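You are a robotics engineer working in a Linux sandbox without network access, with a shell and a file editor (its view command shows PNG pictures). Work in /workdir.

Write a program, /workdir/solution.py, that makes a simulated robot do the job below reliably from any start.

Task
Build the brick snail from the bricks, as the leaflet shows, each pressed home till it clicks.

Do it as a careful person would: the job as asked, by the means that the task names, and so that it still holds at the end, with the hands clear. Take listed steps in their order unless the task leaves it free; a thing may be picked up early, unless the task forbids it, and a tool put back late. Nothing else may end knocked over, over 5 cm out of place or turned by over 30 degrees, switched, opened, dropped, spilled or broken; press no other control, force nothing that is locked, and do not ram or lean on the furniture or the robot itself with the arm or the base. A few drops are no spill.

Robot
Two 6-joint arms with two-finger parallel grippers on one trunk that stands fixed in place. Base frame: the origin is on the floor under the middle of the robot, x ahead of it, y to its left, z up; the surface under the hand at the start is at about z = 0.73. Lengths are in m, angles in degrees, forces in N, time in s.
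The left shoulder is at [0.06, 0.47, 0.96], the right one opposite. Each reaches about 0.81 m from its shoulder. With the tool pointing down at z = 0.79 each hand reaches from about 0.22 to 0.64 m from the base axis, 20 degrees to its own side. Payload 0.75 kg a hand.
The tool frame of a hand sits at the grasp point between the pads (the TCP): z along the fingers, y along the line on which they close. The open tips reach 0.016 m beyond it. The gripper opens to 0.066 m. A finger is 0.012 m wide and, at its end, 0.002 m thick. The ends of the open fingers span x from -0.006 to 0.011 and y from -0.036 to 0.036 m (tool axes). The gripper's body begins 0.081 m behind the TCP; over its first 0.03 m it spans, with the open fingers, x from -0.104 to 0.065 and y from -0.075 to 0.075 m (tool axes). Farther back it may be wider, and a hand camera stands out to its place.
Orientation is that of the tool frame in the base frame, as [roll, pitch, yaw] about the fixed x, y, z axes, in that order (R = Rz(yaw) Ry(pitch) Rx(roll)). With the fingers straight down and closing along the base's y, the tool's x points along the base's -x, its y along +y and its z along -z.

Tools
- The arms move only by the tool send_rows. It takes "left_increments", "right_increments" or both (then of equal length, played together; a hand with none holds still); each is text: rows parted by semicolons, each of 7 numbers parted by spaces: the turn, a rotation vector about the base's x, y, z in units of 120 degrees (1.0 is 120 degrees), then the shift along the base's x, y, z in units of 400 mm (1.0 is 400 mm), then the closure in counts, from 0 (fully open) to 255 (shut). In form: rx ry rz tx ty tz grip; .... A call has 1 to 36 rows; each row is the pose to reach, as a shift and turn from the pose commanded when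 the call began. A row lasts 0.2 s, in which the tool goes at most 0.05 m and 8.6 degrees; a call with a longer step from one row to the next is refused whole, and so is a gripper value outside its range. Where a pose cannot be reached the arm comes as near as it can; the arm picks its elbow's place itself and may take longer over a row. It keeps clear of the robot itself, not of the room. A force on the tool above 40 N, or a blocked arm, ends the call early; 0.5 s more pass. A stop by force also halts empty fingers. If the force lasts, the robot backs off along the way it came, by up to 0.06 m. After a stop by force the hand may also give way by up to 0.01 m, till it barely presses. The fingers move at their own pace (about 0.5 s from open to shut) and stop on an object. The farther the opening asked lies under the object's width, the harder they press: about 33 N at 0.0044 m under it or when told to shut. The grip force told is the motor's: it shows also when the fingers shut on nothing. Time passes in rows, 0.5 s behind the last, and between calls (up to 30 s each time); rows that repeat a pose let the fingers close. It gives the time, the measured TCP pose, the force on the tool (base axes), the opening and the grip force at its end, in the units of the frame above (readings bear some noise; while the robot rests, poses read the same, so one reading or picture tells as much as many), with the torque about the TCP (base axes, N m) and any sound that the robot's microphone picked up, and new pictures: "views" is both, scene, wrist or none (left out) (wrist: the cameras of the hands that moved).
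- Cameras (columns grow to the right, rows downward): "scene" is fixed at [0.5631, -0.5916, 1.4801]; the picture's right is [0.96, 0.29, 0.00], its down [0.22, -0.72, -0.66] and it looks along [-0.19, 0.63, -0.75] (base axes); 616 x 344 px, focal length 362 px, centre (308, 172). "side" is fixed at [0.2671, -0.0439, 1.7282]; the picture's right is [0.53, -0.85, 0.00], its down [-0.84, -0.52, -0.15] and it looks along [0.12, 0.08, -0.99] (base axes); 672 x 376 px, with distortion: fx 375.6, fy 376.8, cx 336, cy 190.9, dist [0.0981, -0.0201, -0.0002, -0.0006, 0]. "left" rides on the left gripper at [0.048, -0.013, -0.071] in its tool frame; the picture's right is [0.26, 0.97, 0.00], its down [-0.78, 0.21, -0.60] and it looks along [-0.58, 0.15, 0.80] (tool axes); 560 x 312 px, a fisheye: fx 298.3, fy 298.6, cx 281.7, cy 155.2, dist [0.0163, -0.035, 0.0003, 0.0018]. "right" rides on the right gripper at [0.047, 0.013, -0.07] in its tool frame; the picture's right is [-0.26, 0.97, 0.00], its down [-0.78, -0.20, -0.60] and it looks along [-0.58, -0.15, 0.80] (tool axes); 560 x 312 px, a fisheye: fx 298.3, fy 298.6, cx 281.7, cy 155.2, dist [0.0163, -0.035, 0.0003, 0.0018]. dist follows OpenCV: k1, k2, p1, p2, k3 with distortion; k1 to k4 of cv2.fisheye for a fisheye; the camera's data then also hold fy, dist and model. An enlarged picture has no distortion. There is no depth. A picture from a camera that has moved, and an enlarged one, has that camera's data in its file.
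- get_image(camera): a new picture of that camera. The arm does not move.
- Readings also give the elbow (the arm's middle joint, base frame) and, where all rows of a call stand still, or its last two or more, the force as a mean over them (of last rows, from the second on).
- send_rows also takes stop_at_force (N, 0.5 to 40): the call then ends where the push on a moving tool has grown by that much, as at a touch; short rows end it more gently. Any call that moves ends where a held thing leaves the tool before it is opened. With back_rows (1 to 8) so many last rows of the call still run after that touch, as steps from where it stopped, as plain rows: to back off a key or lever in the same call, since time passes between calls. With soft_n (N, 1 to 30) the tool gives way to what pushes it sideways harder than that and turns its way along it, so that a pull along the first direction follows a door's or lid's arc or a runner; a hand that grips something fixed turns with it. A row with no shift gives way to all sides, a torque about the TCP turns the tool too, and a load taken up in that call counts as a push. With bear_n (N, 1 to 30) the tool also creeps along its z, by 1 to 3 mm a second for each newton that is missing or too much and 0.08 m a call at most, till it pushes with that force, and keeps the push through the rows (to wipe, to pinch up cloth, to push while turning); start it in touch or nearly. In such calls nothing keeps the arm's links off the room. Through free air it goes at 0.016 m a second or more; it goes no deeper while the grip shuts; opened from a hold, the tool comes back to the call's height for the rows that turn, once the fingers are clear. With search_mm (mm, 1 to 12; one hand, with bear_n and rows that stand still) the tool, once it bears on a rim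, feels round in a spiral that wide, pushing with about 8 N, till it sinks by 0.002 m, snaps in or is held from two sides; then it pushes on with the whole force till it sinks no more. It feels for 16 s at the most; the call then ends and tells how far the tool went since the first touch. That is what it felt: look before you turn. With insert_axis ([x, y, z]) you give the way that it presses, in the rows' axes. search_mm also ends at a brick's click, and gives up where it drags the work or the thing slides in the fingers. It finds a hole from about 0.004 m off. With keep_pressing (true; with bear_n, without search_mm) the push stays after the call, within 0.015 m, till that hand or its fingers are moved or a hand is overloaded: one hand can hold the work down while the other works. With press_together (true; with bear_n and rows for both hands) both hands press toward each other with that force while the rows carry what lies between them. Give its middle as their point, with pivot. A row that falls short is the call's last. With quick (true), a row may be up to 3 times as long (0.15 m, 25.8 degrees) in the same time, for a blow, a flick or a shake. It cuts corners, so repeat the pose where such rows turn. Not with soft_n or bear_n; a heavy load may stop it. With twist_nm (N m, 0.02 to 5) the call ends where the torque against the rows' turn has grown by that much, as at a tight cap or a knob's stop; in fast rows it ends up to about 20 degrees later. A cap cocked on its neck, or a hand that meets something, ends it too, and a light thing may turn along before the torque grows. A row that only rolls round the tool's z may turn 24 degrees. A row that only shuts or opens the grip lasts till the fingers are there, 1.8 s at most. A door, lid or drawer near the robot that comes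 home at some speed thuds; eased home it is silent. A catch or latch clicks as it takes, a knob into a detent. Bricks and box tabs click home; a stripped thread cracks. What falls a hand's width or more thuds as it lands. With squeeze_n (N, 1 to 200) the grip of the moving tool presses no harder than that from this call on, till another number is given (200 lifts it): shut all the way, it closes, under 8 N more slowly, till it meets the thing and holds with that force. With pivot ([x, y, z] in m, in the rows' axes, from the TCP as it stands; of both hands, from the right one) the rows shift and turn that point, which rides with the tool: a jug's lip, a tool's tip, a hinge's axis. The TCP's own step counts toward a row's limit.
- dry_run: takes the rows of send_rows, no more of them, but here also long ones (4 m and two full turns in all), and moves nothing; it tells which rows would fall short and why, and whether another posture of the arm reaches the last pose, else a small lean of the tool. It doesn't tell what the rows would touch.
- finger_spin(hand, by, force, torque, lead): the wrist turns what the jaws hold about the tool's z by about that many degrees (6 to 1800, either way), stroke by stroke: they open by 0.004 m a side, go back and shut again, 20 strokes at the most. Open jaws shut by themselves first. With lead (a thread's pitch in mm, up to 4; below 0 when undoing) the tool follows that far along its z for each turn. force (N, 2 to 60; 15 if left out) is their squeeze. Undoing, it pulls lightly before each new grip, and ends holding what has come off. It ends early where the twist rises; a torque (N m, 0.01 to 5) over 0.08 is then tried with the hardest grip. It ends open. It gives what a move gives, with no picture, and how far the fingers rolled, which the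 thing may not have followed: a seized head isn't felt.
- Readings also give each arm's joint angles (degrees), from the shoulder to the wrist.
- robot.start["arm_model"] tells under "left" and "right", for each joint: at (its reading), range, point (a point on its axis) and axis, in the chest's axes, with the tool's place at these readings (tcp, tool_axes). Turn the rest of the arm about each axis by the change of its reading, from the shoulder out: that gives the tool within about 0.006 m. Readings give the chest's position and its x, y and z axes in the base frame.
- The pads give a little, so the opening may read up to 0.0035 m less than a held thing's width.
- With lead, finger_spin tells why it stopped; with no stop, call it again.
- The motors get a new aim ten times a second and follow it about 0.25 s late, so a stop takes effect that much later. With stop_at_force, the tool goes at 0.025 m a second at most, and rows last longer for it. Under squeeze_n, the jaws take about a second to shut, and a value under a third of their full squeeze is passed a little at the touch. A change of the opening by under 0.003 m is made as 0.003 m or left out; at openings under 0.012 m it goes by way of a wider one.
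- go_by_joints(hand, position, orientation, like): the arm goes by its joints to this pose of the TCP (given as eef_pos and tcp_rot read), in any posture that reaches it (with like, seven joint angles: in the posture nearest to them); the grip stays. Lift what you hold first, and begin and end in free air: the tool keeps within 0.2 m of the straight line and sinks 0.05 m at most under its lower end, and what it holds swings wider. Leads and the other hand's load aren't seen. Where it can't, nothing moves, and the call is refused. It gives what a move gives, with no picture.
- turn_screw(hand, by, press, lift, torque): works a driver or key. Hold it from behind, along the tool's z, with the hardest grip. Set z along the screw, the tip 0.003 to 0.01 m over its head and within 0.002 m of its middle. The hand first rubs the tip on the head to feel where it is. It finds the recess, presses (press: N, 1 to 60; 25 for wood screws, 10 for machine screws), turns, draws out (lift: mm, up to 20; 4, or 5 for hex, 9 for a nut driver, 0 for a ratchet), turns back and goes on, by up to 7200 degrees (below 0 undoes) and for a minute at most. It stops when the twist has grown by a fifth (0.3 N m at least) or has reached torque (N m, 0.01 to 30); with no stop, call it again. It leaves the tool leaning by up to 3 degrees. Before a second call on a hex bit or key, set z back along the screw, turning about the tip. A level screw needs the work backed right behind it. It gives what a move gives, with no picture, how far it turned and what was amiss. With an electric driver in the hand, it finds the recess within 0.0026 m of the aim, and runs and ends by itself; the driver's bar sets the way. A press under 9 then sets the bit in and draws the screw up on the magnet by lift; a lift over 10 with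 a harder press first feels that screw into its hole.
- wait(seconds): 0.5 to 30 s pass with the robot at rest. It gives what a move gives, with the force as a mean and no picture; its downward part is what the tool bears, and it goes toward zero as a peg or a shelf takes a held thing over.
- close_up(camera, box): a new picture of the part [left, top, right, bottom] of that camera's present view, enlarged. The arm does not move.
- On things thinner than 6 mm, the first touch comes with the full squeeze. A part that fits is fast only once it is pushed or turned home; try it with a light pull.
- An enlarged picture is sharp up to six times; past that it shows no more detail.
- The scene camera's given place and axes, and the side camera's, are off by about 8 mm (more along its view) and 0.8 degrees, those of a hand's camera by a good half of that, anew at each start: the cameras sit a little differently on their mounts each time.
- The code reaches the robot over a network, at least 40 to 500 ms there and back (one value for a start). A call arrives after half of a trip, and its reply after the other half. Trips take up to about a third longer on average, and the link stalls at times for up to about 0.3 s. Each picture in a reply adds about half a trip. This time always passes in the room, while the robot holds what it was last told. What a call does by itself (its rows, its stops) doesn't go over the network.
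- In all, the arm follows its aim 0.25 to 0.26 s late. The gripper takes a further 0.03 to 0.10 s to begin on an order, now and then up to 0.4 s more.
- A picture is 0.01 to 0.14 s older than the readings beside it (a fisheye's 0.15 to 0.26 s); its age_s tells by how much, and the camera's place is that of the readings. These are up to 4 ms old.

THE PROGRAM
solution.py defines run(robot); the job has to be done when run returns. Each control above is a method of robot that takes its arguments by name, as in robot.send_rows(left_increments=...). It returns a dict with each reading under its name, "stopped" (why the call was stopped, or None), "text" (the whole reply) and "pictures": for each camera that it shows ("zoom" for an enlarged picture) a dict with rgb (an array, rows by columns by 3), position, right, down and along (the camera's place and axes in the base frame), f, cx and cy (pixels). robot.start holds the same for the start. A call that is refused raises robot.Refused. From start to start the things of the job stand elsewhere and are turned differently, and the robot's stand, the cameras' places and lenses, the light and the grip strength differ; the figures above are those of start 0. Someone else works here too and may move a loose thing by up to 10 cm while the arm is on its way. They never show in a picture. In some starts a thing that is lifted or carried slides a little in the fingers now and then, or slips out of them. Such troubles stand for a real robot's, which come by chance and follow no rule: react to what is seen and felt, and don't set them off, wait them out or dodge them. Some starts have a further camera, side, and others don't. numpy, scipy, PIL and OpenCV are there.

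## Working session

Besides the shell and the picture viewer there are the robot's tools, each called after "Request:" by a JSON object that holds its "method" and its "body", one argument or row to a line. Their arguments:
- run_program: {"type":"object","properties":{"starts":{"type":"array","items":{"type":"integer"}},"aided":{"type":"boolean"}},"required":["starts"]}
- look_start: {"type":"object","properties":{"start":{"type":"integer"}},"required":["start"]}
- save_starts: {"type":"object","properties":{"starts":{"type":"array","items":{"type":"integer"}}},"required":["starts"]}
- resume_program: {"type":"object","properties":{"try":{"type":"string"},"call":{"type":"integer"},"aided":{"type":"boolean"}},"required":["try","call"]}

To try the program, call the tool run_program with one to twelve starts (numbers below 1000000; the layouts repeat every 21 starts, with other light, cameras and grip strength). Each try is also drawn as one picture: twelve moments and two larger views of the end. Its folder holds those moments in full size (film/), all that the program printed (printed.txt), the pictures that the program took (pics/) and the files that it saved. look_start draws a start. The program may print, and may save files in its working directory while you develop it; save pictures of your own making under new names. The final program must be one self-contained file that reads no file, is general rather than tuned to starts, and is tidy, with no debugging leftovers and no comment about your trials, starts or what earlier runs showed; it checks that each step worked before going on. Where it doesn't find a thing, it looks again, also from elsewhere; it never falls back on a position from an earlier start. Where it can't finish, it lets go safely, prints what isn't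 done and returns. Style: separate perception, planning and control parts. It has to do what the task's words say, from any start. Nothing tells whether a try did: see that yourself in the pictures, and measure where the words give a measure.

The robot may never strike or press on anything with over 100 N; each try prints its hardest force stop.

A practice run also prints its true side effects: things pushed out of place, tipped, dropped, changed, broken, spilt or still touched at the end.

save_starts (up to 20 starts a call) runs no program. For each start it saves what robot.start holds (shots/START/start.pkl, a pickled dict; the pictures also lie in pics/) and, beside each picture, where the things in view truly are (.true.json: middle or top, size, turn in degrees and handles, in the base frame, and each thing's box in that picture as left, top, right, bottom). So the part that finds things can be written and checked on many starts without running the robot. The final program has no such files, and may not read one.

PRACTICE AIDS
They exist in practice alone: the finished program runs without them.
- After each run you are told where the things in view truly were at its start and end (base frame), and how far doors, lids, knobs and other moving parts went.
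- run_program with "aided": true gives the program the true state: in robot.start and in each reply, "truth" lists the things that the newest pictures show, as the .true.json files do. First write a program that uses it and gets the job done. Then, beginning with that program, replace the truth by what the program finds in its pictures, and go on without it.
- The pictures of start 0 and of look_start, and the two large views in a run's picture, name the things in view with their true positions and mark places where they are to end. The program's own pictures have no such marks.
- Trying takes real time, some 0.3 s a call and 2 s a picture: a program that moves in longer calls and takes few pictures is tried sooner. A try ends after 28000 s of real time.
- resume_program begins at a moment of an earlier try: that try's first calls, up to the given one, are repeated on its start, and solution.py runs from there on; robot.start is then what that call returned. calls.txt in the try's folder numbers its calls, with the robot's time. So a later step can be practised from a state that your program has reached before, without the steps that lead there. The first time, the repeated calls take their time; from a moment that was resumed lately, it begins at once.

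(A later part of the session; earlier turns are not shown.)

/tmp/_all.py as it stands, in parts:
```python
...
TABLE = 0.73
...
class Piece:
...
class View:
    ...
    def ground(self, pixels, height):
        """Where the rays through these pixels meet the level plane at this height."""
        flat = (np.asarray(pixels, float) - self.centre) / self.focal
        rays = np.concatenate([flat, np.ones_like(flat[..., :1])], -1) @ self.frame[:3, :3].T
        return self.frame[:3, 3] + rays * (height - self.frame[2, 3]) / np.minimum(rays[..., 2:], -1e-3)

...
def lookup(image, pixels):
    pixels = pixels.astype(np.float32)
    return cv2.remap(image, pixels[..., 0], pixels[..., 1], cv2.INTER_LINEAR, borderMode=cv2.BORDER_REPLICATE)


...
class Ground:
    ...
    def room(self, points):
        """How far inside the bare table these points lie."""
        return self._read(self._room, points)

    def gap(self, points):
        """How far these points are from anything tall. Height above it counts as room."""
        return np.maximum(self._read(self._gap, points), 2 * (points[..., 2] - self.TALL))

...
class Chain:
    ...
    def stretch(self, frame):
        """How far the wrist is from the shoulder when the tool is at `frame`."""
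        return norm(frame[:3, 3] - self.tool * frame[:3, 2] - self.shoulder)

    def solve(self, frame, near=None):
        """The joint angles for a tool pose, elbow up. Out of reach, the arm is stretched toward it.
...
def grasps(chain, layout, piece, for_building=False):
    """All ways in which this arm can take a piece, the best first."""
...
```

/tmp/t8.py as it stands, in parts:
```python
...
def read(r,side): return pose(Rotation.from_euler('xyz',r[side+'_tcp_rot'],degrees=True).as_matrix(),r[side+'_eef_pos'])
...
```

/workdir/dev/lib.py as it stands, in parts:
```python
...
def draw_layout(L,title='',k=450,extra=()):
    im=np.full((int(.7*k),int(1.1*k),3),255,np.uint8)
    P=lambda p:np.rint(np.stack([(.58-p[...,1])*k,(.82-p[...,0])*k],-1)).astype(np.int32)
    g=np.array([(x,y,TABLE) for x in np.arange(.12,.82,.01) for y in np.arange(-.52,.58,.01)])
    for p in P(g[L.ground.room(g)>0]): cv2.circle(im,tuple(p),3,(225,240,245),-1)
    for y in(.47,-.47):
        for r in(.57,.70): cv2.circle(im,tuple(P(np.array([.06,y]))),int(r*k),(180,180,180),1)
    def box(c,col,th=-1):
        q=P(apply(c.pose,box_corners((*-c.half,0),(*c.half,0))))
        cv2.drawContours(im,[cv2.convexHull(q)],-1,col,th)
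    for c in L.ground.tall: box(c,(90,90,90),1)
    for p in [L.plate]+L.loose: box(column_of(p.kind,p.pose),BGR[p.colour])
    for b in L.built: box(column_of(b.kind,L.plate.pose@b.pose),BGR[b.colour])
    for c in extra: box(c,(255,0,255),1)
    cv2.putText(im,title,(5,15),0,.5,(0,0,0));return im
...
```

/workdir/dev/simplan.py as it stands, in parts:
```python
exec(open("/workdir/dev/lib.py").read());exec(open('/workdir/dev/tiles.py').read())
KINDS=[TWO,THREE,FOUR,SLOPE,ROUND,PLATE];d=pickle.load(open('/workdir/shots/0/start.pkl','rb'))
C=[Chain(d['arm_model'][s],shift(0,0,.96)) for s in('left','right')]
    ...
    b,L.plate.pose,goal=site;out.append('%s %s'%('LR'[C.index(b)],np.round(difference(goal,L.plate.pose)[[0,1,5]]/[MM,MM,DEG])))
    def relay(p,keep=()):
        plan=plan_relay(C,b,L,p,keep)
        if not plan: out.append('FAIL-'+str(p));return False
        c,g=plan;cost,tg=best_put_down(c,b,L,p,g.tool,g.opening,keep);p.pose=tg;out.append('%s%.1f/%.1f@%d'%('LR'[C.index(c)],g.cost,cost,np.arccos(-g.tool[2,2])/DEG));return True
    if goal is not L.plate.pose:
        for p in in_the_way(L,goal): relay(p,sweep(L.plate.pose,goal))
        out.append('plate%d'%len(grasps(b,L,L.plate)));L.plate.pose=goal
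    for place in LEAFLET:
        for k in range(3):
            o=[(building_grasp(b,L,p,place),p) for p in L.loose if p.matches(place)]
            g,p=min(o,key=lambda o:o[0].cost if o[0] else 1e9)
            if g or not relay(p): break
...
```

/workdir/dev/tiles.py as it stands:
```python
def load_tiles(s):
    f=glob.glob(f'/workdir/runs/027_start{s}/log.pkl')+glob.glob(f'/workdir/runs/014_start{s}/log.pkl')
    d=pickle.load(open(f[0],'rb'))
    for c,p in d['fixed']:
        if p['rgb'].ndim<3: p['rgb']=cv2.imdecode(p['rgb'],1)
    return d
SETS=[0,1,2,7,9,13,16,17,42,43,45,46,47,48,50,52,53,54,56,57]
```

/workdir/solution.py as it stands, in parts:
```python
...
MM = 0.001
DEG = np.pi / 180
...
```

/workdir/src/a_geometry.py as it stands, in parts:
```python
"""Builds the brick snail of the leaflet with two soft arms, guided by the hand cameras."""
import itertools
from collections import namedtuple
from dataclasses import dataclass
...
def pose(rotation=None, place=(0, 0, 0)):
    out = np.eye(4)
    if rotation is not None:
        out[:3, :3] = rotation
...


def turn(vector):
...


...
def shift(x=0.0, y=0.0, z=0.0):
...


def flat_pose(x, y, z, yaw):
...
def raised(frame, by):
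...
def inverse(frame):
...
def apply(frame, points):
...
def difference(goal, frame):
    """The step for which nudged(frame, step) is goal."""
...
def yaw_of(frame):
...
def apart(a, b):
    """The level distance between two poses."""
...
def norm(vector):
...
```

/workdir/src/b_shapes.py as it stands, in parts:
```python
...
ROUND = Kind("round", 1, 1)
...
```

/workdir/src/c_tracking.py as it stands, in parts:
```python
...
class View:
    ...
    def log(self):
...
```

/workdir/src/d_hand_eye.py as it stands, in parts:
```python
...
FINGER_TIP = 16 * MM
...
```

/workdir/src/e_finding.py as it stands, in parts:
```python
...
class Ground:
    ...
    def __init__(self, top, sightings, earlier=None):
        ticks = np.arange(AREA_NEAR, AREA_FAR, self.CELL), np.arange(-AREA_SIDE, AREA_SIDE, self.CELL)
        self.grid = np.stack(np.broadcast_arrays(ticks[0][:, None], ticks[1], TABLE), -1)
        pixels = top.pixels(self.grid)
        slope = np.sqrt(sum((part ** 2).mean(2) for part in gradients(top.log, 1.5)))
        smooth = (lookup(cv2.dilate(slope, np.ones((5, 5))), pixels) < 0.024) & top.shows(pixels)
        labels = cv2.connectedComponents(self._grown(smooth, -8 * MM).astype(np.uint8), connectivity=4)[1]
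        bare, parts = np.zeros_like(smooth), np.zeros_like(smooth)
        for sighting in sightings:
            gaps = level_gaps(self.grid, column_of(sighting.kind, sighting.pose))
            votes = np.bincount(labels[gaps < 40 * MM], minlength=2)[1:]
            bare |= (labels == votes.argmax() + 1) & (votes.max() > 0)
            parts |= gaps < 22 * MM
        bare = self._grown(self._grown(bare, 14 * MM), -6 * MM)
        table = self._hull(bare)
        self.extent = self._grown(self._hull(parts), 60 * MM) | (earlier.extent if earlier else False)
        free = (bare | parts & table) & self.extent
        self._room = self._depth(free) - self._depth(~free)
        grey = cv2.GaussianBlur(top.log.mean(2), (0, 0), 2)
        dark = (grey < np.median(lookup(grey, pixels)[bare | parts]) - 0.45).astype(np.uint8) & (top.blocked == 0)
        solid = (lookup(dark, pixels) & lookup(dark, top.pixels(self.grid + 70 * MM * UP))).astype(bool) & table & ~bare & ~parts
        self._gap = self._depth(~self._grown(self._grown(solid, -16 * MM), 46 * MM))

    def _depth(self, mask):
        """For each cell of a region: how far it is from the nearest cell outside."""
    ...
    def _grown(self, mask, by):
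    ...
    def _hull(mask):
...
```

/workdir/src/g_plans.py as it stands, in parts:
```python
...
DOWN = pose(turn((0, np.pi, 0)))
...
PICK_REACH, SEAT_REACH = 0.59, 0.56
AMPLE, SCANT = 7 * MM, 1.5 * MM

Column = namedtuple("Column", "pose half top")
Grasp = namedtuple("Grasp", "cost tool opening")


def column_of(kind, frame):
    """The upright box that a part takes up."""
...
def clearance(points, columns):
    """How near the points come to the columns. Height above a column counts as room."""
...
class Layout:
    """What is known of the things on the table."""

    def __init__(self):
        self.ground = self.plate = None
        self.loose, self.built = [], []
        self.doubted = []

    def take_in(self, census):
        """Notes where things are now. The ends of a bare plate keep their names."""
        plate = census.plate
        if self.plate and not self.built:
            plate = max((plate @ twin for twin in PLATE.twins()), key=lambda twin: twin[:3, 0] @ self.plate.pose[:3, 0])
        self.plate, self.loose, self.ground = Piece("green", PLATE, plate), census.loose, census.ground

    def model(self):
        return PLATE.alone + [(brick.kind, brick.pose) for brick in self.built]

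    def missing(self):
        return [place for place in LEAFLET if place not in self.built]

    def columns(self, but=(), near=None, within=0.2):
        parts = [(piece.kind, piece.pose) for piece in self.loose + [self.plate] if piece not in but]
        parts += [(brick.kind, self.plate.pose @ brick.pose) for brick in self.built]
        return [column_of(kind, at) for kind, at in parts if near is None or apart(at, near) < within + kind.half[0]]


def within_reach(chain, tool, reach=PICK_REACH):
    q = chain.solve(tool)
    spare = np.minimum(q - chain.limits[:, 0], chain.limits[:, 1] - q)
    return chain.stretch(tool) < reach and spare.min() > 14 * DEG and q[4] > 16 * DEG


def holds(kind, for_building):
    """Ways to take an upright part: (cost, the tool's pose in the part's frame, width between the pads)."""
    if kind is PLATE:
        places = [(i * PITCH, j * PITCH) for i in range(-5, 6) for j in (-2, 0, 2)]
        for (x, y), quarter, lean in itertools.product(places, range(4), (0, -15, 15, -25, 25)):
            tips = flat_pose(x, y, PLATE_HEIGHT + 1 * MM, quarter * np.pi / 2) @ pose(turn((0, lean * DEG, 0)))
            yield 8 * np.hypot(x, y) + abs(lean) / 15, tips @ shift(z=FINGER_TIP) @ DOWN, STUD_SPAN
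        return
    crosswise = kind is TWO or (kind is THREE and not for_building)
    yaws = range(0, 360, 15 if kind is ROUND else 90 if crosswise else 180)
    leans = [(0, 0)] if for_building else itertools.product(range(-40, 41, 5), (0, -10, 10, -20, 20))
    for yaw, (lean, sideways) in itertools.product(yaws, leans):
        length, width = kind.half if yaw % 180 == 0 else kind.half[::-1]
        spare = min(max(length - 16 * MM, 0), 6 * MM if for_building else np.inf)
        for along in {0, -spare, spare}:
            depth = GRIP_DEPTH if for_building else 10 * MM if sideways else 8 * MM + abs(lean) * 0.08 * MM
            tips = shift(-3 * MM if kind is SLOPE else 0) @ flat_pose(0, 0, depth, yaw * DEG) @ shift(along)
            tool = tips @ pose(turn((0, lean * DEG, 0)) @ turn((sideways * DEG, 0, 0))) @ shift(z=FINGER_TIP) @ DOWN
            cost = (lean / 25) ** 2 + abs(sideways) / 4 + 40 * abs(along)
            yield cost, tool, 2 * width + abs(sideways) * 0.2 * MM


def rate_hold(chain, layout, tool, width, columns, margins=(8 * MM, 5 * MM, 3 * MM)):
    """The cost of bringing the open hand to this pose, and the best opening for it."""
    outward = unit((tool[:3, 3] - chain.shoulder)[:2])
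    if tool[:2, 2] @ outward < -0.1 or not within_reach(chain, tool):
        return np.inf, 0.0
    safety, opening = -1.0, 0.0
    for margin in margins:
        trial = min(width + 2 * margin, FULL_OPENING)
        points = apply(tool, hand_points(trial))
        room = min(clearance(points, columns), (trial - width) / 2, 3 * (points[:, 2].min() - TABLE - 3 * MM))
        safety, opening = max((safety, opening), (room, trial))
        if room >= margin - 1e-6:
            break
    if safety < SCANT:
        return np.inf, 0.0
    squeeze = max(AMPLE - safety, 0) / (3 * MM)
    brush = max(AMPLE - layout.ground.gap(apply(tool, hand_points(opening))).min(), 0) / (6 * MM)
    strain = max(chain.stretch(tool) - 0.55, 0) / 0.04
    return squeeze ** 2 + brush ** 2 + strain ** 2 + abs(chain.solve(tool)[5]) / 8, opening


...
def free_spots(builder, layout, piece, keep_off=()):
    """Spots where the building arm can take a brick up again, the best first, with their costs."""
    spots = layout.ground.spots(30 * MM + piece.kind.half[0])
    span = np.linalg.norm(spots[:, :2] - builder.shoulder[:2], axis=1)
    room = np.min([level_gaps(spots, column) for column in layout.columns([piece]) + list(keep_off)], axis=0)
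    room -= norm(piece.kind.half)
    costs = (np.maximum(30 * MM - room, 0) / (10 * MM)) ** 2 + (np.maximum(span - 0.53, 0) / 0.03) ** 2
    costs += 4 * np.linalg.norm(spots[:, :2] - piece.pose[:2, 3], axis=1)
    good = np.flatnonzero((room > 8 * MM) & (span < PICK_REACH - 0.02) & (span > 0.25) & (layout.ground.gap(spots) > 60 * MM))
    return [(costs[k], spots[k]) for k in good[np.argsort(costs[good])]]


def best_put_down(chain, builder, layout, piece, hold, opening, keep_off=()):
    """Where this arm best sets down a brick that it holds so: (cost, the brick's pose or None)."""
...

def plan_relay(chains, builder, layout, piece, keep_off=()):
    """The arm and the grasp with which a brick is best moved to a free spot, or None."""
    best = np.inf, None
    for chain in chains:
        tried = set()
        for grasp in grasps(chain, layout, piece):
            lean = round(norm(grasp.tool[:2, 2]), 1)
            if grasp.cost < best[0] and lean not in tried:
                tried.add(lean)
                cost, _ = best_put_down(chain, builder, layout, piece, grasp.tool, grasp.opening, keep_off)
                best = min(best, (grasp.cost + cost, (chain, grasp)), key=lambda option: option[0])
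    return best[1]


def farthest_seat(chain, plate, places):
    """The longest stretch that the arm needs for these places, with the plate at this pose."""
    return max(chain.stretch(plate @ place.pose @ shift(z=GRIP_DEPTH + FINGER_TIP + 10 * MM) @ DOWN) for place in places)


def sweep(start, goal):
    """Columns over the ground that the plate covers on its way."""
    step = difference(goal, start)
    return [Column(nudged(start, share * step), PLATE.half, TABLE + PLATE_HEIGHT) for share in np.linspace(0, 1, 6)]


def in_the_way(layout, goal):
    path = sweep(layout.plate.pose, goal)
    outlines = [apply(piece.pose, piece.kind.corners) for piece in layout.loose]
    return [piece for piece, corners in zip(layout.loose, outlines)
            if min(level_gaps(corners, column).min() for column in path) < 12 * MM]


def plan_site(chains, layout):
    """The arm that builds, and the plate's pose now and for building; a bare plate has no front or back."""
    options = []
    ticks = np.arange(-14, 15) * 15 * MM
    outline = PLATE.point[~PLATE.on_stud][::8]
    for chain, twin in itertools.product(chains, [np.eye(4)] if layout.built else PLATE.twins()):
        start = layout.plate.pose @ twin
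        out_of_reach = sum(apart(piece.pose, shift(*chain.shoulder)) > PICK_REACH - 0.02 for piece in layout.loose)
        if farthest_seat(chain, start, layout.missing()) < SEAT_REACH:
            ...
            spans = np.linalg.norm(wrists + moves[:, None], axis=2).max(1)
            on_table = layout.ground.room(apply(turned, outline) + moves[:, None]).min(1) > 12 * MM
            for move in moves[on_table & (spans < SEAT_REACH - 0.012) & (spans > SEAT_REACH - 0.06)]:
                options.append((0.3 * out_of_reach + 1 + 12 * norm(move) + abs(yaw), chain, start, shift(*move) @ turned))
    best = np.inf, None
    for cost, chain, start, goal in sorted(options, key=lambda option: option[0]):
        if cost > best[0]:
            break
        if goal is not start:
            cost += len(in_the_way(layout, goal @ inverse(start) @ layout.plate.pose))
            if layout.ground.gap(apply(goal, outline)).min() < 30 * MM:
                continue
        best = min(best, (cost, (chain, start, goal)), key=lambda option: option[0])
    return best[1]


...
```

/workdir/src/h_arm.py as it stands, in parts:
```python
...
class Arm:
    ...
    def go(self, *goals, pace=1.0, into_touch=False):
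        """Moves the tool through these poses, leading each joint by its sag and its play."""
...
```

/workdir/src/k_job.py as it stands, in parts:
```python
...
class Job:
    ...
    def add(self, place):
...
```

View /tmp/a.png

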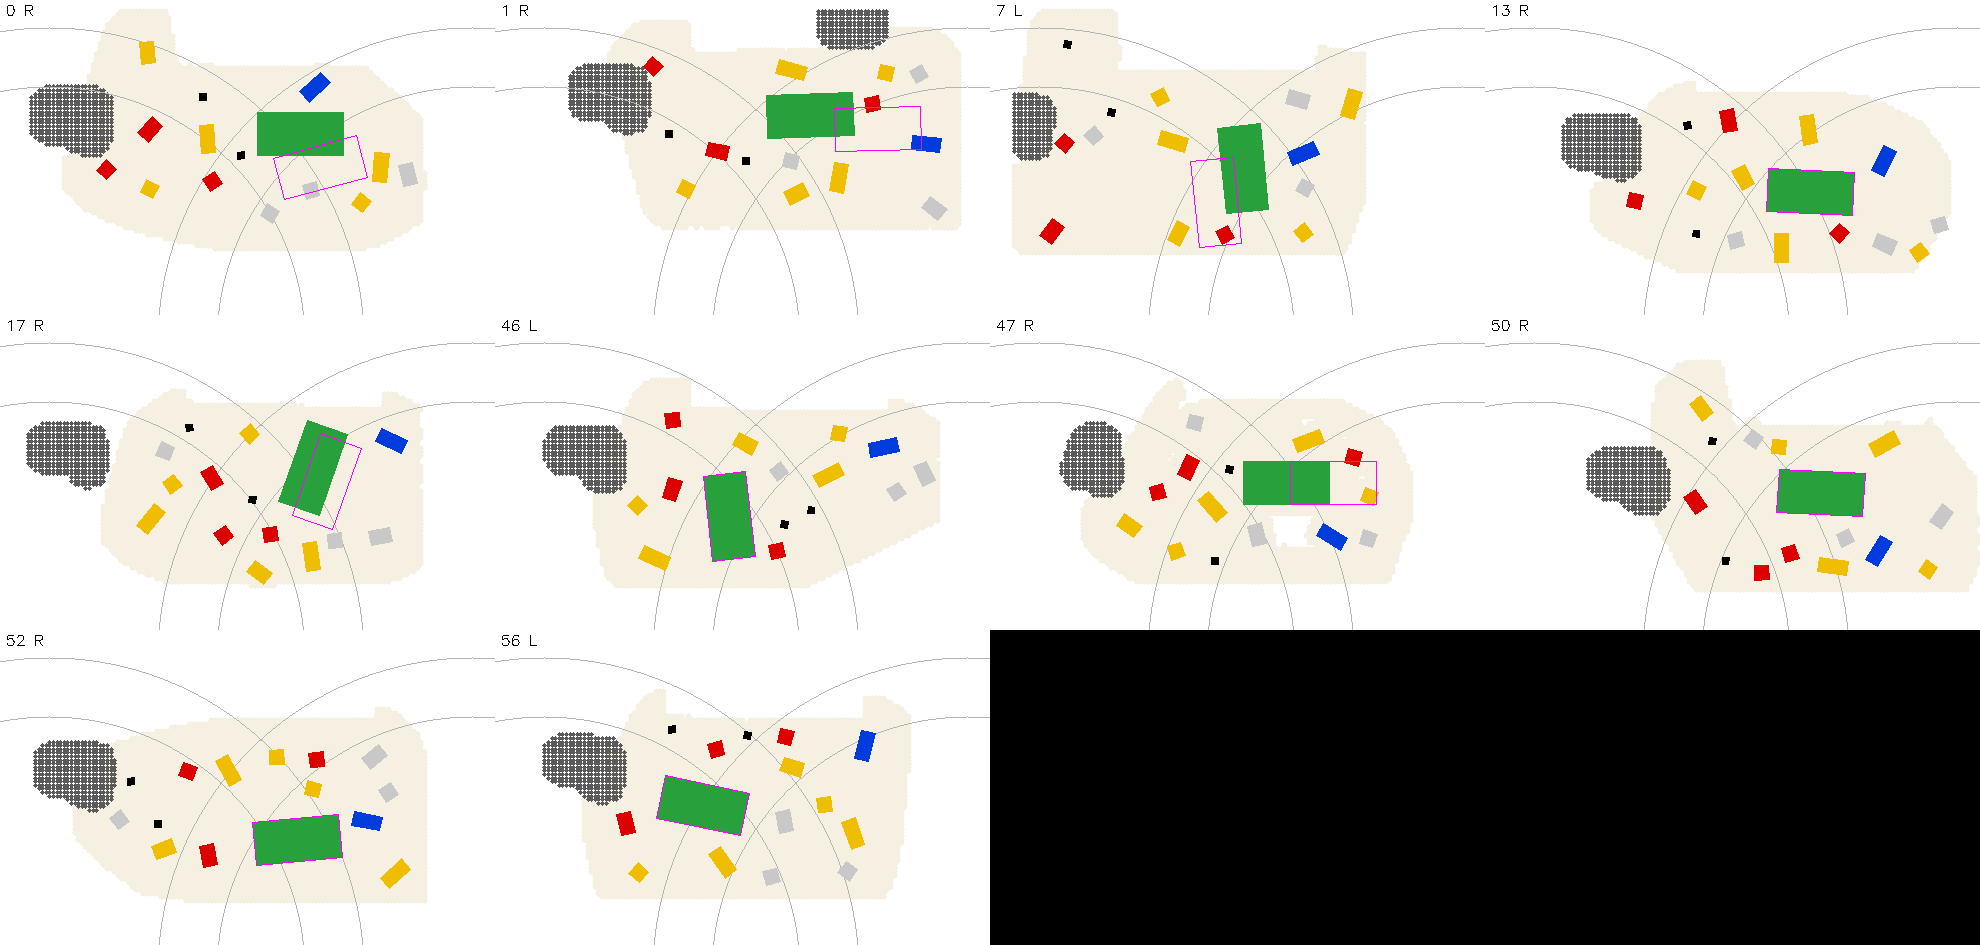

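```bash
cd /workdir && grep -h "RELAY" runs/02[2-6]_*/log.txt | awk '{print}' | sed 's/  */ /g' | awk -F'lean' '{split($2,a,/[][ ]+/); l=sqrt(a[2]^2+a[3]^2); if(l>0.35) print $0}' | sort | uniq | head -20
python3 - <<'E'
p='/workdir/src/g_plans.py';s=open(p).read()
s=s.replace("spare.min() > 14 * DEG and","(spare > JOINT_MARGINS).all() and")
s=s.replace("AMPLE, SCANT = 7 * MM, 1.5 * MM\n","AMPLE, SCANT = 7 * MM, 1.5 * MM\nJOINT_MARGINS = np.array([14, 1.5, 8, 14, 14, 14]) * DEG\n")
open(p,'w').write(s)
E
(python3 dev/simplan.py 0 1 2 7 9 13 16 17 42 43 > /tmp/o1.txt 2>&1 &  python3 dev/simplan.py 45 46 47 48 50 52 53 54 56 57 > /tmp/o2.txt 2>&1; wait); cat /tmp/o1.txt /tmp/o2.txt
```

```text
RELAY red 2x3 brick [0.56 0.038] left 3.86 0.0656 lean [ 0.174 -0.416]
RELAY yellow 2x4 brick [ 0.467 -0.167] right 1.56 0.0476 lean [ 0.5 -0. ]
RELAY yellow 2x4 brick [0.514 0.079] right 8.22 0.05160000000000001 lean [-0.604 -0.342]
0 0 R [-75. -45.  15.] R0.1/0.7@0 plate260 . L0.5/5.8@14 . . L0.6/3.9@14 . . L0.4/1.9@14 . FAIL-blue 2x4 brick NONE . L0.0/1.2@0 . . L0.2/2.1@0 . L2.2/2.5@30 . L0.9/1.7@19 . L0.2/1.1@10 . 8s
1 1 R [ -30. -150.    0.] R0.2/0.9@0 R0.4/1.3@4 plate220 . FAIL-yellow 2x4 brick NONE R1.9/1.6@25 . L0.1/2.7@4 . . L0.2/1.5@10 . . . . R0.4/1.4@14 . L2.8/2.4@25 . . L0.3/0.9@10 . L0.2/1.6@10 . 12s
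2 2 R [-30. -30.   0.] R0.1/1.0@0 plate382 . L1.2/2.1@25 . . . . L0.1/1.5@0 . . . . L2.6/1.7@25 . L0.1/1.0@4 . (1.5) L0.3/1.7@10 . R0.5/0.8@10 . 10s
7 7 L [-75.  60.   0.] L0.2/1.1@0 plate286 . R0.3/3.9@10 . R0.2/1.8@0 . . R2.0/3.3@25 . L0.6/0.8@14 . R0.2/3.3@0 . . . R0.0/2.0@0 . (2.0) . . L1.4/1.2@25 . 14s
9 9 L [-90.  75.   0.] L0.0/1.2@0 plate232 . R0.4/4.4@10 . . R0.0/2.7@0 . R0.1/2.9@0 . . R0.0/4.7@0 . . R0.1/1.6@0 . R0.1/2.6@0 . L0.4/0.8@10 . (3.1) . . 10s
13 13 R [0. 0. 0.] . . . L2.0/1.7@25 . . L0.0/1.4@0 . . . . . L0.0/1.6@0 . L0.2/1.0@10 . L0.2/1.5@10 . L0.0/0.9@0 . 11s
16 16 R [-105. -105.  -15.] R0.2/1.1@0 plate160 . L2.0/2.2@30 . . L0.2/3.2@4 . . L0.0/2.3@0 . . . . R0.9/0.8@19 . . . L0.3/1.2@10 . L0.1/0.9@4 . 10s
17 17 R [-30. -30.   0.] plate376 . L0.2/2.7@10 . L1.4/1.8@25 . L0.2/1.6@10 . . L0.2/1.9@10 . . . . L0.0/1.7@0 . L0.2/1.0@0 . . L0.0/0.8@4 . L0.2/1.7@10 . 13s
42 0 R [-60. -60.  15.] R0.1/0.7@0 plate256 R3.0/0.8@10 . L0.5/6.3@14 . . L0.6/4.2@14 . . L0.4/1.9@14 . FAIL-blue 2x4 brick NONE . L0.1/2.1@0 . . L0.0/1.2@0 . L2.3/2.4@30 . L1.0/1.7@19 . L0.2/1.0@10 . 10s
43 1 R [ -30. -135.    0.] R0.2/0.9@0 R0.4/1.1@4 plate224 . FAIL-yellow 2x4 brick NONE R1.8/1.3@19 . L0.2/2.5@10 . . L0.2/1.4@10 . . . . R0.4/0.8@14 . L2.9/2.4@25 . . L0.4/0.9@14 . L0.2/1.6@10 . 9s
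45 3 L [-75.  45.   0.] L0.1/1.0@0 plate268 . . R0.1/1.6@0 . . R0.0/1.4@0 . L0.4/0.7@10 . R0.1/1.3@0 . . . R0.0/1.1@0 . R0.1/2.0@0 . . . . 7s
46 4 L [0. 0. 0.] . R1.6/2.9@29 . R1.1/2.8@25 . . R1.5/3.2@29 . . R1.6/3.5@29 . L1.3/1.4@25 . . R0.0/2.8@0 . L0.5/0.8@10 . L1.5/1.3@19 . R0.0/1.1@0 . R0.0/1.3@0 . 15s
47 5 R [   0. -105.    0.] R0.1/2.0@0 R0.1/2.3@0 plate364 (2.1) FAIL-yellow 2x4 brick NONE . L0.0/5.8@0 . . L0.0/1.5@0 . . . . L0.7/1.7@19 . L0.1/1.5@0 . L0.0/1.6@0 . L0.2/1.2@10 . L0.0/0.7@0 . 6s
48 6 R [-15. -15.   0.] plate392 . L0.5/2.2@14 . . L0.1/0.8@0 . . L0.1/1.5@0 . . . . L0.1/1.1@4 . L0.0/1.3@0 . L0.2/1.8@4 . . L0.0/1.8@0 . 8s
50 8 R [0. 0. 0.] . . . L0.1/1.3@4 . . R0.9/1.0@14 . . . . R1.4/1.3@25 . . L1.7/1.7@25 . . L0.6/1.3@14 . 8s
52 10 R [0. 0. 0.] . R3.2/2.2@35 . . L0.1/3.2@0 . . R1.8/0.9@25 . . . (1.6) L0.1/2.9@0 . L0.2/2.8@0 . L0.1/3.6@0 . L0.2/1.9@4 . L0.0/1.5@0 . 8s
53 11 L [-45.  30.   0.] plate297 . R0.5/2.8@14 . R0.3/2.3@10 . . R0.1/2.9@0 . . R0.5/2.5@14 . . . R0.1/1.2@0 . . . . . 6s
54 12 L [0. 0. 0.] . R0.1/1.3@0 . R0.2/1.0@0 . . R0.8/2.2@19 . . R0.3/1.6@0 . R0.1/1.5@0 . . L1.2/0.9@19 . R0.2/1.9@0 . . . . 10s
56 14 L [0. 0. 0.] . R0.2/1.7@10 . R0.1/1.7@0 . . R0.1/1.3@0 . . R0.1/2.2@4 . . L0.9/1.4@19 . R0.0/1.3@0 . R5.9/2.3@22 . R0.5/1.5@14 . L0.5/0.9@10 . L2.3/1.7@30 . 16s
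57 15 L [-60.  45. -45.] plate256 . . R0.5/2.4@14 . . R0.4/2.2@14 . . L0.9/1.9@19 . L0.7/0.9@19 . . R0.4/1.6@14 . R0.5/2.0@14 . . . . 6s
```

```bash
cd /workdir && python3 - <<'E'
p='dev/lib.py';s=open(p).read()
a=s.index("    g=np.array([(x,y,TABLE) for x in np.arange(.12");b=s.index("    for y in(.47,-.47)")
s=s[:a]+'''    g=L.ground.grid[::2,::2].reshape(-1,3)
    for p in P(g[L.ground.room(g)>0]): cv2.circle(im,tuple(p),3,(225,240,245),-1)
    for p in P(g[L.ground.gap(g)<=0]): cv2.circle(im,tuple(p),2,(90,90,90),-1)
'''+s[b:]
s=s.replace("    for c in L.ground.tall: box(c,(90,90,90),1)\n","")
s+="def draw_top(*a): pass\n"
open(p,'w').write(s)
p='dev/simplan.py';s=open(p).read()
s=s.replace("out.append('FAIL-'+str(p));","out.append('FAIL-'+str(p)+str([len(grasps(c,L,p)) for c in C]));cv2.imwrite('/tmp/fail_%d.png'%s,draw_layout(L,str(p),900));")
open(p,'w').write(s)
E
python3 dev/simplan.py 47 0 1
```

```text
47 5 R [   0. -105.    0.] R0.1/2.0@0 R0.1/2.3@0 plate364 (2.1) FAIL-yellow 2x4 brick[82, 31] NONE . L0.0/5.8@0 . . L0.0/1.5@0 . . . . L0.7/1.7@19 . L0.1/1.5@0 . L0.0/1.6@0 . L0.2/1.2@10 . L0.0/0.7@0 . 6s
0 0 R [-75. -45.  15.] R0.1/0.7@0 plate260 . L0.5/5.8@14 . . L0.6/3.9@14 . . L0.4/1.9@14 . FAIL-blue 2x4 brick[0, 0] NONE . L0.0/1.2@0 . . L0.2/2.1@0 . L2.2/2.5@30 . L0.9/1.7@19 . L0.2/1.1@10 . 9s
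1 1 R [ -30. -150.    0.] R0.2/0.9@0 R0.4/1.3@4 plate220 . FAIL-yellow 2x4 brick[0, 0] NONE R1.9/1.6@25 . L0.1/2.7@4 . . L0.2/1.5@10 . . . . R0.4/1.4@14 . L2.8/2.4@25 . . L0.3/0.9@10 . L0.2/1.6@10 . 12s
```

View /tmp/fail_47.png

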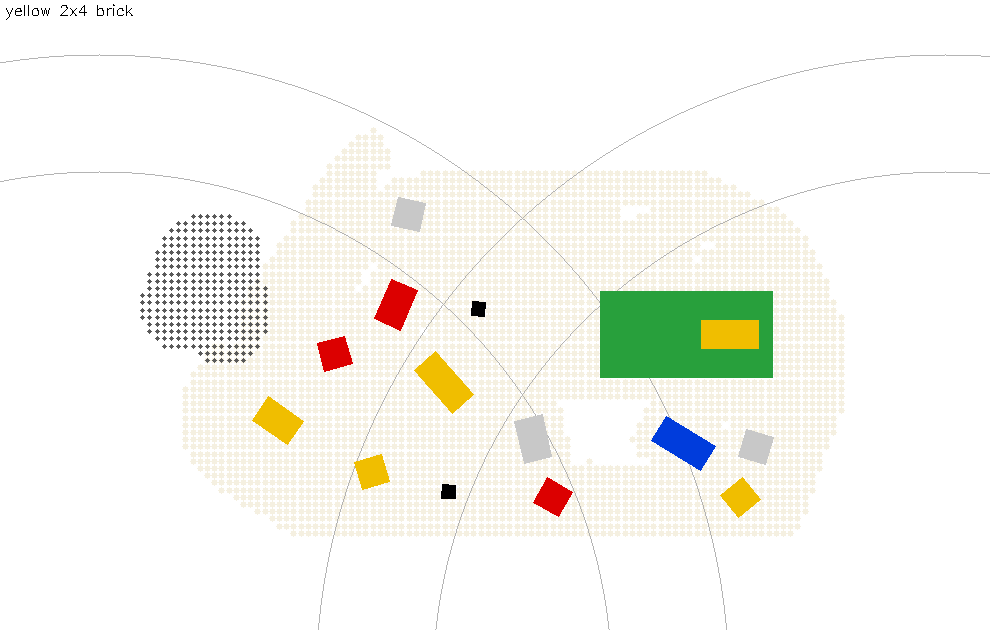

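```bash
cd /workdir && python3 - <<'E'
p='src/e_finding.py';s=open(p).read()
s=s.replace('''            parts |= gaps < 22 * MM
        bare = self._grown(self._grown(bare, 14 * MM), -6 * MM)
''','''            parts |= gaps < 22 * MM
        grey = cv2.GaussianBlur(top.log.mean(2), (0, 0), 2)
        dark = (grey < np.median(lookup(grey, pixels)[bare | parts]) - 0.45).astype(np.uint8) & (top.blocked == 0)
        strays = np.unique(labels[~self._hull(parts) | (lookup(dark, pixels) > 0)])
        bare = self._grown(self._grown(bare | (labels > 0) & ~np.isin(labels, strays), 14 * MM), -6 * MM)
''')
s=s.replace('''        self._room = self._depth(free) - self._depth(~free)
        grey = cv2.GaussianBlur(top.log.mean(2), (0, 0), 2)
        dark = (grey < np.median(lookup(grey, pixels)[bare | parts]) - 0.45).astype(np.uint8) & (top.blocked == 0)
''','''        self._room = self._depth(free) - self._depth(~free)
''')
open(p,'w').write(s)

p='src/g_plans.py';s=open(p).read()
s=s.replace('''Grasp = namedtuple("Grasp", "cost tool opening")
''','''Grasp = namedtuple("Grasp", "cost tool opening")
Relay = namedtuple("Relay", "chain grasp target")
Drag = namedtuple("Drag", "chain tool move")
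''')
s=s.replace('''    """What is known of the things on the table."""
''','''    """What is known of the things on the table.

    `doubted` are poses where a brick was looked for in vain, `foiled` are tool poses where a grasp went wrong.
    """
''').replace("        self.doubted = []\n","        self.doubted, self.foiled = [], []\n")
s=s.replace('''    def columns(self, but''','''    def without(self, piece):
        other = copy.copy(self)
        other.loose = [loose for loose in self.loose if loose is not piece]
        return other

    def columns(self, but''')
s=s.replace("(0, -10, 10, -20, 20))","(0, -10, 10))")
s=s.replace('''    return squeeze ** 2 + brush ** 2 + strain ** 2 + abs(chain.solve(tool)[5]) / 8, opening
''','''    repeats = sum(apart(tool, other) < 20 * MM and norm(difference(tool, other)[3:]) < 12 * DEG for other in layout.foiled)
    return squeeze ** 2 + brush ** 2 + strain ** 2 + 3 * repeats + abs(chain.solve(tool)[5]) / 8, opening
''')
s=s.replace('''    """Spots where the building arm can take a brick up again, the best first, with their costs."""
    spots = layout.ground.spots(30 * MM + piece.kind.half[0])
''','''    """Spots where the building arm can take a brick up again, the best first, with their costs.

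    The patch that both arms reach is kept free for handing bricks over, as far as may be.
    """
    spots = layout.ground.spots(18 * MM + norm(piece.kind.half))
''')
s=s.replace('''    good = np.flatnonzero((room > 8''','''    costs += np.linalg.norm(spots[:, :2] - builder.shoulder[:2] * (1, -1), axis=1) < PICK_REACH + 0.04
    good = np.flatnonzero((room > 8''')
a=s.index("def plan_relay");b=s.index("def farthest_seat")
s=s[:a]+'''def plan_relay(chains, builder, layout, piece, keep_off=()):
    """How a brick is best carried to a free spot, or None."""
    best = np.inf, None
    for chain in chains:
        tried = set()
        for grasp in grasps(chain, layout, piece):
            lean = round(norm(grasp.tool[:2, 2]), 1)
            if grasp.cost < min(best[0], RISKY) and lean not in tried:
                tried.add(lean)
                cost, target = best_put_down(chain, builder, layout, piece, grasp.tool, grasp.opening, keep_off)
                best = min(best, (grasp.cost + cost, Relay(chain, grasp, target)), key=lambda option: option[0])
    return best[1]


def plan_making_way(chains, builder, layout, piece, keep_off=()):
    """Another brick that keeps this one from being relayed and can be moved, and where that one must not go."""
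    for other in sorted(layout.without(piece).loose, key=lambda other: apart(other.pose, piece.pose)):
        relay = plan_relay(chains, builder, layout.without(other), piece, keep_off)
        if relay:
            needed = [Column(at, piece.kind.half + 15 * MM, TABLE) for at in (piece.pose, relay.target)] + list(keep_off)
            if plan_relay(chains, builder, layout, other, needed):
                return other, needed
    return None


def touches(chain, piece):
    """Poses, in a brick's frame, in which the shut fingers rest between its studs, with costs, the best first."""
    studs, found = piece.kind.studs, []
    gaps = [studs.mean(0)] if len(studs) <= 4 else [studs[k:k + 4].mean(0) for k in range(0, len(studs) - 2, 2)]
    outward = yaw_of(inverse(piece.pose)) + np.arctan2(*(piece.pose[:3, 3] - chain.shoulder)[1::-1])
    for gap, lean in itertools.product(gaps, np.arange(0, 41, 5) * DEG):
        tips = flat_pose(*gap[:2], piece.kind.height, outward) @ pose(turn((0, -lean, 0))) @ shift(5 * MM * np.sin(lean))
        tool = raised(tips, 3 * MM * np.sin(lean)) @ shift(z=FINGER_TIP) @ DOWN
        if within_reach(chain, piece.pose @ tool):
            found.append(((lean / (25 * DEG)) ** 2 + (max(chain.stretch(piece.pose @ tool) - 0.55, 0) / 0.03) ** 2, tool))
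    return sorted(found, key=lambda option: option[0])


def plan_drag(chains, layout, piece):
    """How a brick that cannot be gripped where it lies is best drawn over the table by the finger ends, or None."""
    columns, others = layout.columns([piece], piece.pose), layout.without(piece)
    outline = apply(piece.pose, piece.kind.point[~piece.kind.on_stud][::4])
    best = np.inf, None
    for chain in chains if piece.kind is not ROUND else ():
        for cost, tool in touches(chain, piece)[:1]:
            for length, angle in itertools.product(np.arange(30, 100, 20) * MM, np.arange(0, 360, 20) * DEG):
                move = length * np.array([np.cos(angle), np.sin(angle), 0])
                path = outline + np.linspace(0, move, 8)[:, None]
                room = min(clearance(path * (1, 1, 0), columns), layout.ground.room(path[-1]).min())
                now = min(clearance(outline * (1, 1, 0), columns), 12 * MM)
                if room >= now - 0.1 * MM and within_reach(chain, shift(*move) @ piece.pose @ tool):
                    moved = Piece(piece.colour, piece.kind, shift(*move) @ piece.pose)
                    then = min((grasp.cost for arm in chains for grasp in grasps(arm, others, moved)[:1]), default=np.inf)
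                    total = cost + 10 * length + then if then < RISKY else np.inf
                    best = min(best, (total, Drag(chain, tool, move)), key=lambda option: option[0])
    return best[1]


'''+s[b:]
s=s.replace("AMPLE, SCANT = 7 * MM, 1.5 * MM\n","AMPLE, SCANT = 7 * MM, 1.5 * MM\nRISKY = 4.5\n")
open(p,'w').write(s)
p='src/a_geometry.py';s=open(p).read()
s=s.replace("import itertools\n","import copy\nimport itertools\n")
open(p,'w').write(s)

p='dev/simplan.py';s=open(p).read()
a=s.index("    def relay(");b=s.index("    if goal is not")
s=s[:a]+'''    def relay(p,keep=()):
        plan=plan_relay(C,b,L,p,keep)
        if plan:
            c,g,tg=plan;p.pose=tg;out.append('%s%.1f@%d'%('LR'[C.index(c)],g.cost,np.arccos(-g.tool[2,2])/DEG));return True
        can=any(g.cost<RISKY for c in C for g in grasps(c,L,p))
        dr=None if can else plan_drag(C,L,p)
        if dr: p.pose=shift(*dr.move)@p.pose;out.append('DRAG%s%s@%d'%('LR'[C.index(dr.chain)],np.round(dr.move[:2]/MM),np.arccos(-dr.tool[2,2])/DEG));return True
        w=plan_making_way(C,b,L,p,keep)
        if w: out.append('WAY');return relay(*w)
        out.append('FAIL-'+str(p)+str([len(grasps(c,L,p)) for c in C]));cv2.imwrite('/tmp/fail_%d.png'%s,draw_layout(L,str(p),900));return False
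'''+s[b:]
s=s.replace("for k in range(3):","for k in range(5):")
open(p,'w').write(s)
E
(python3 dev/simplan.py 0 1 2 7 9 13 16 17 42 43 > /tmp/o1.txt 2>&1 &  python3 dev/simplan.py 45 46 47 48 50 52 53 54 56 57 > /tmp/o2.txt 2>&1; wait); cat /tmp/o1.txt /tmp/o2.txt
```

```text
0 0 R [-75. -45.  15.] R0.1@0 plate260 . L0.5@14 . . L0.2@10 . . L0.4@14 . DRAGR[-69. -58.]@30 . . L0.0@0 . . L0.2@0 . L2.2@30 . L0.9@19 . L0.4@14 . 11s
1 1 R [ -30. -150.    0.] R0.2@0 R0.4@4 plate220 . DRAGR[-66.  24.]@40 R3.1@30 . R1.9@25 . L0.1@4 . . L0.2@10 . . . . R0.4@14 . L2.8@25 . . R0.8@19 . L0.4@14 . 12s
2 2 R [-30. -30.   0.] R0.1@0 plate382 . L1.2@25 . . . . L0.1@0 . . . . L2.6@25 . L0.5@14 . (1.5) L0.3@10 . R0.5@10 . 7s
7 7 L [-75.  60.   0.] L0.2@0 plate286 . R0.3@10 . L0.8@19 . . R2.0@25 . L0.6@14 . R0.2@0 . . . R0.0@0 . (2.0) . . L1.4@25 . 13s
9 9 L [-90.  75.   0.] L0.0@0 plate232 . R0.4@10 . . R0.0@0 . R0.1@0 . . R0.0@0 . . R0.1@0 . R0.1@0 . L0.4@10 . (3.1) . . 9s
13 13 R [0. 0. 0.] . . . L2.0@25 . . L0.0@0 . . . . . L0.0@0 . R0.4@10 . L0.2@10 . L0.0@0 . 12s
16 16 R [-105. -105.  -15.] R0.2@0 plate160 . L2.0@30 . . L1.4@25 . . L0.4@14 . . . . R0.9@19 . . . L0.4@14 . R0.6@14 . 9s
17 17 R [-30. -30.   0.] plate376 . L0.2@10 . L1.4@25 . L0.2@10 . . L0.2@10 . . . . L0.0@0 . R0.6@14 . . R0.3@10 . L0.4@14 . 15s
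42 0 R [-60. -60.  15.] R0.1@0 plate256 R3.0@10 . L0.5@14 . . L0.2@10 . . L0.4@14 . DRAGR[-45. -78.]@30 R1.1@10 . . L0.1@0 . . L0.0@0 . L2.3@30 . L1.0@25 . L0.4@14 . 13s
43 1 R [ -30. -135.    0.] R0.2@0 R0.4@4 plate224 . DRAGR[-66.  24.]@40 R2.8@35 . R1.8@19 . L0.2@4 . . L0.2@10 . . . . R0.4@14 . L2.9@25 . . R0.7@19 . L0.4@14 . 10s
45 3 L [-75.  45.   0.] L0.1@0 plate268 . . R0.1@0 . . R0.0@0 . L0.4@10 . R0.1@0 . . . R0.0@0 . R0.1@0 . . . . 13s
46 4 L [0. 0. 0.] . R1.6@29 . R1.1@25 . . R1.1@25 . . R1.6@29 . L1.3@25 . . R0.0@0 . L0.5@10 . L1.5@19 . L0.4@14 . R0.0@0 . 18s
47 5 R [-15. -30.  30.] R0.1@0 plate364 (2.2) L0.2@0 . . L0.0@0 . . L0.0@0 . . . . L0.7@19 . L0.1@0 . L0.0@0 . L0.4@14 . R0.2@10 . 17s
48 6 R [-15. -15.   0.] plate392 . L0.5@14 . . R0.4@10 . . L0.1@0 . . . . L0.1@4 . L0.0@0 . L0.2@4 . . L0.0@0 . 8s
50 8 R [0. 0. 0.] . . . L0.1@4 . . R0.9@14 . . . . R1.4@25 . . L1.7@25 . . L0.6@14 . 6s
52 10 R [0. 0. 0.] . R3.2@35 . . R1.4@25 . . R1.8@25 . . . (1.6) L0.1@0 . L0.2@0 . L0.1@0 . L0.2@4 . L0.0@0 . 6s
53 11 L [-45.  30.   0.] plate297 . R1.1@25 . R0.5@14 . . R1.1@25 . . R1.1@25 . . . R0.1@0 . . . . . 6s
54 12 L [0. 0. 0.] . R0.1@0 . R0.2@0 . . R0.8@19 . . R0.3@0 . R0.1@0 . . L1.2@19 . R0.2@0 . . . . 10s
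56 14 L [0. 0. 0.] . R0.2@10 . R0.1@0 . . L0.8@19 . . R0.1@4 . . L0.9@19 . R0.0@0 . DRAGR[-16. -89.]@25 R0.5@14 . R0.5@14 . L0.5@10 . L2.3@30 . 13s
57 15 L [-60.  45. -45.] plate256 . . R0.2@0 . . R0.4@14 . . L0.9@19 . L0.7@19 . . R0.2@10 . R0.3@10 . . . . 6s
```

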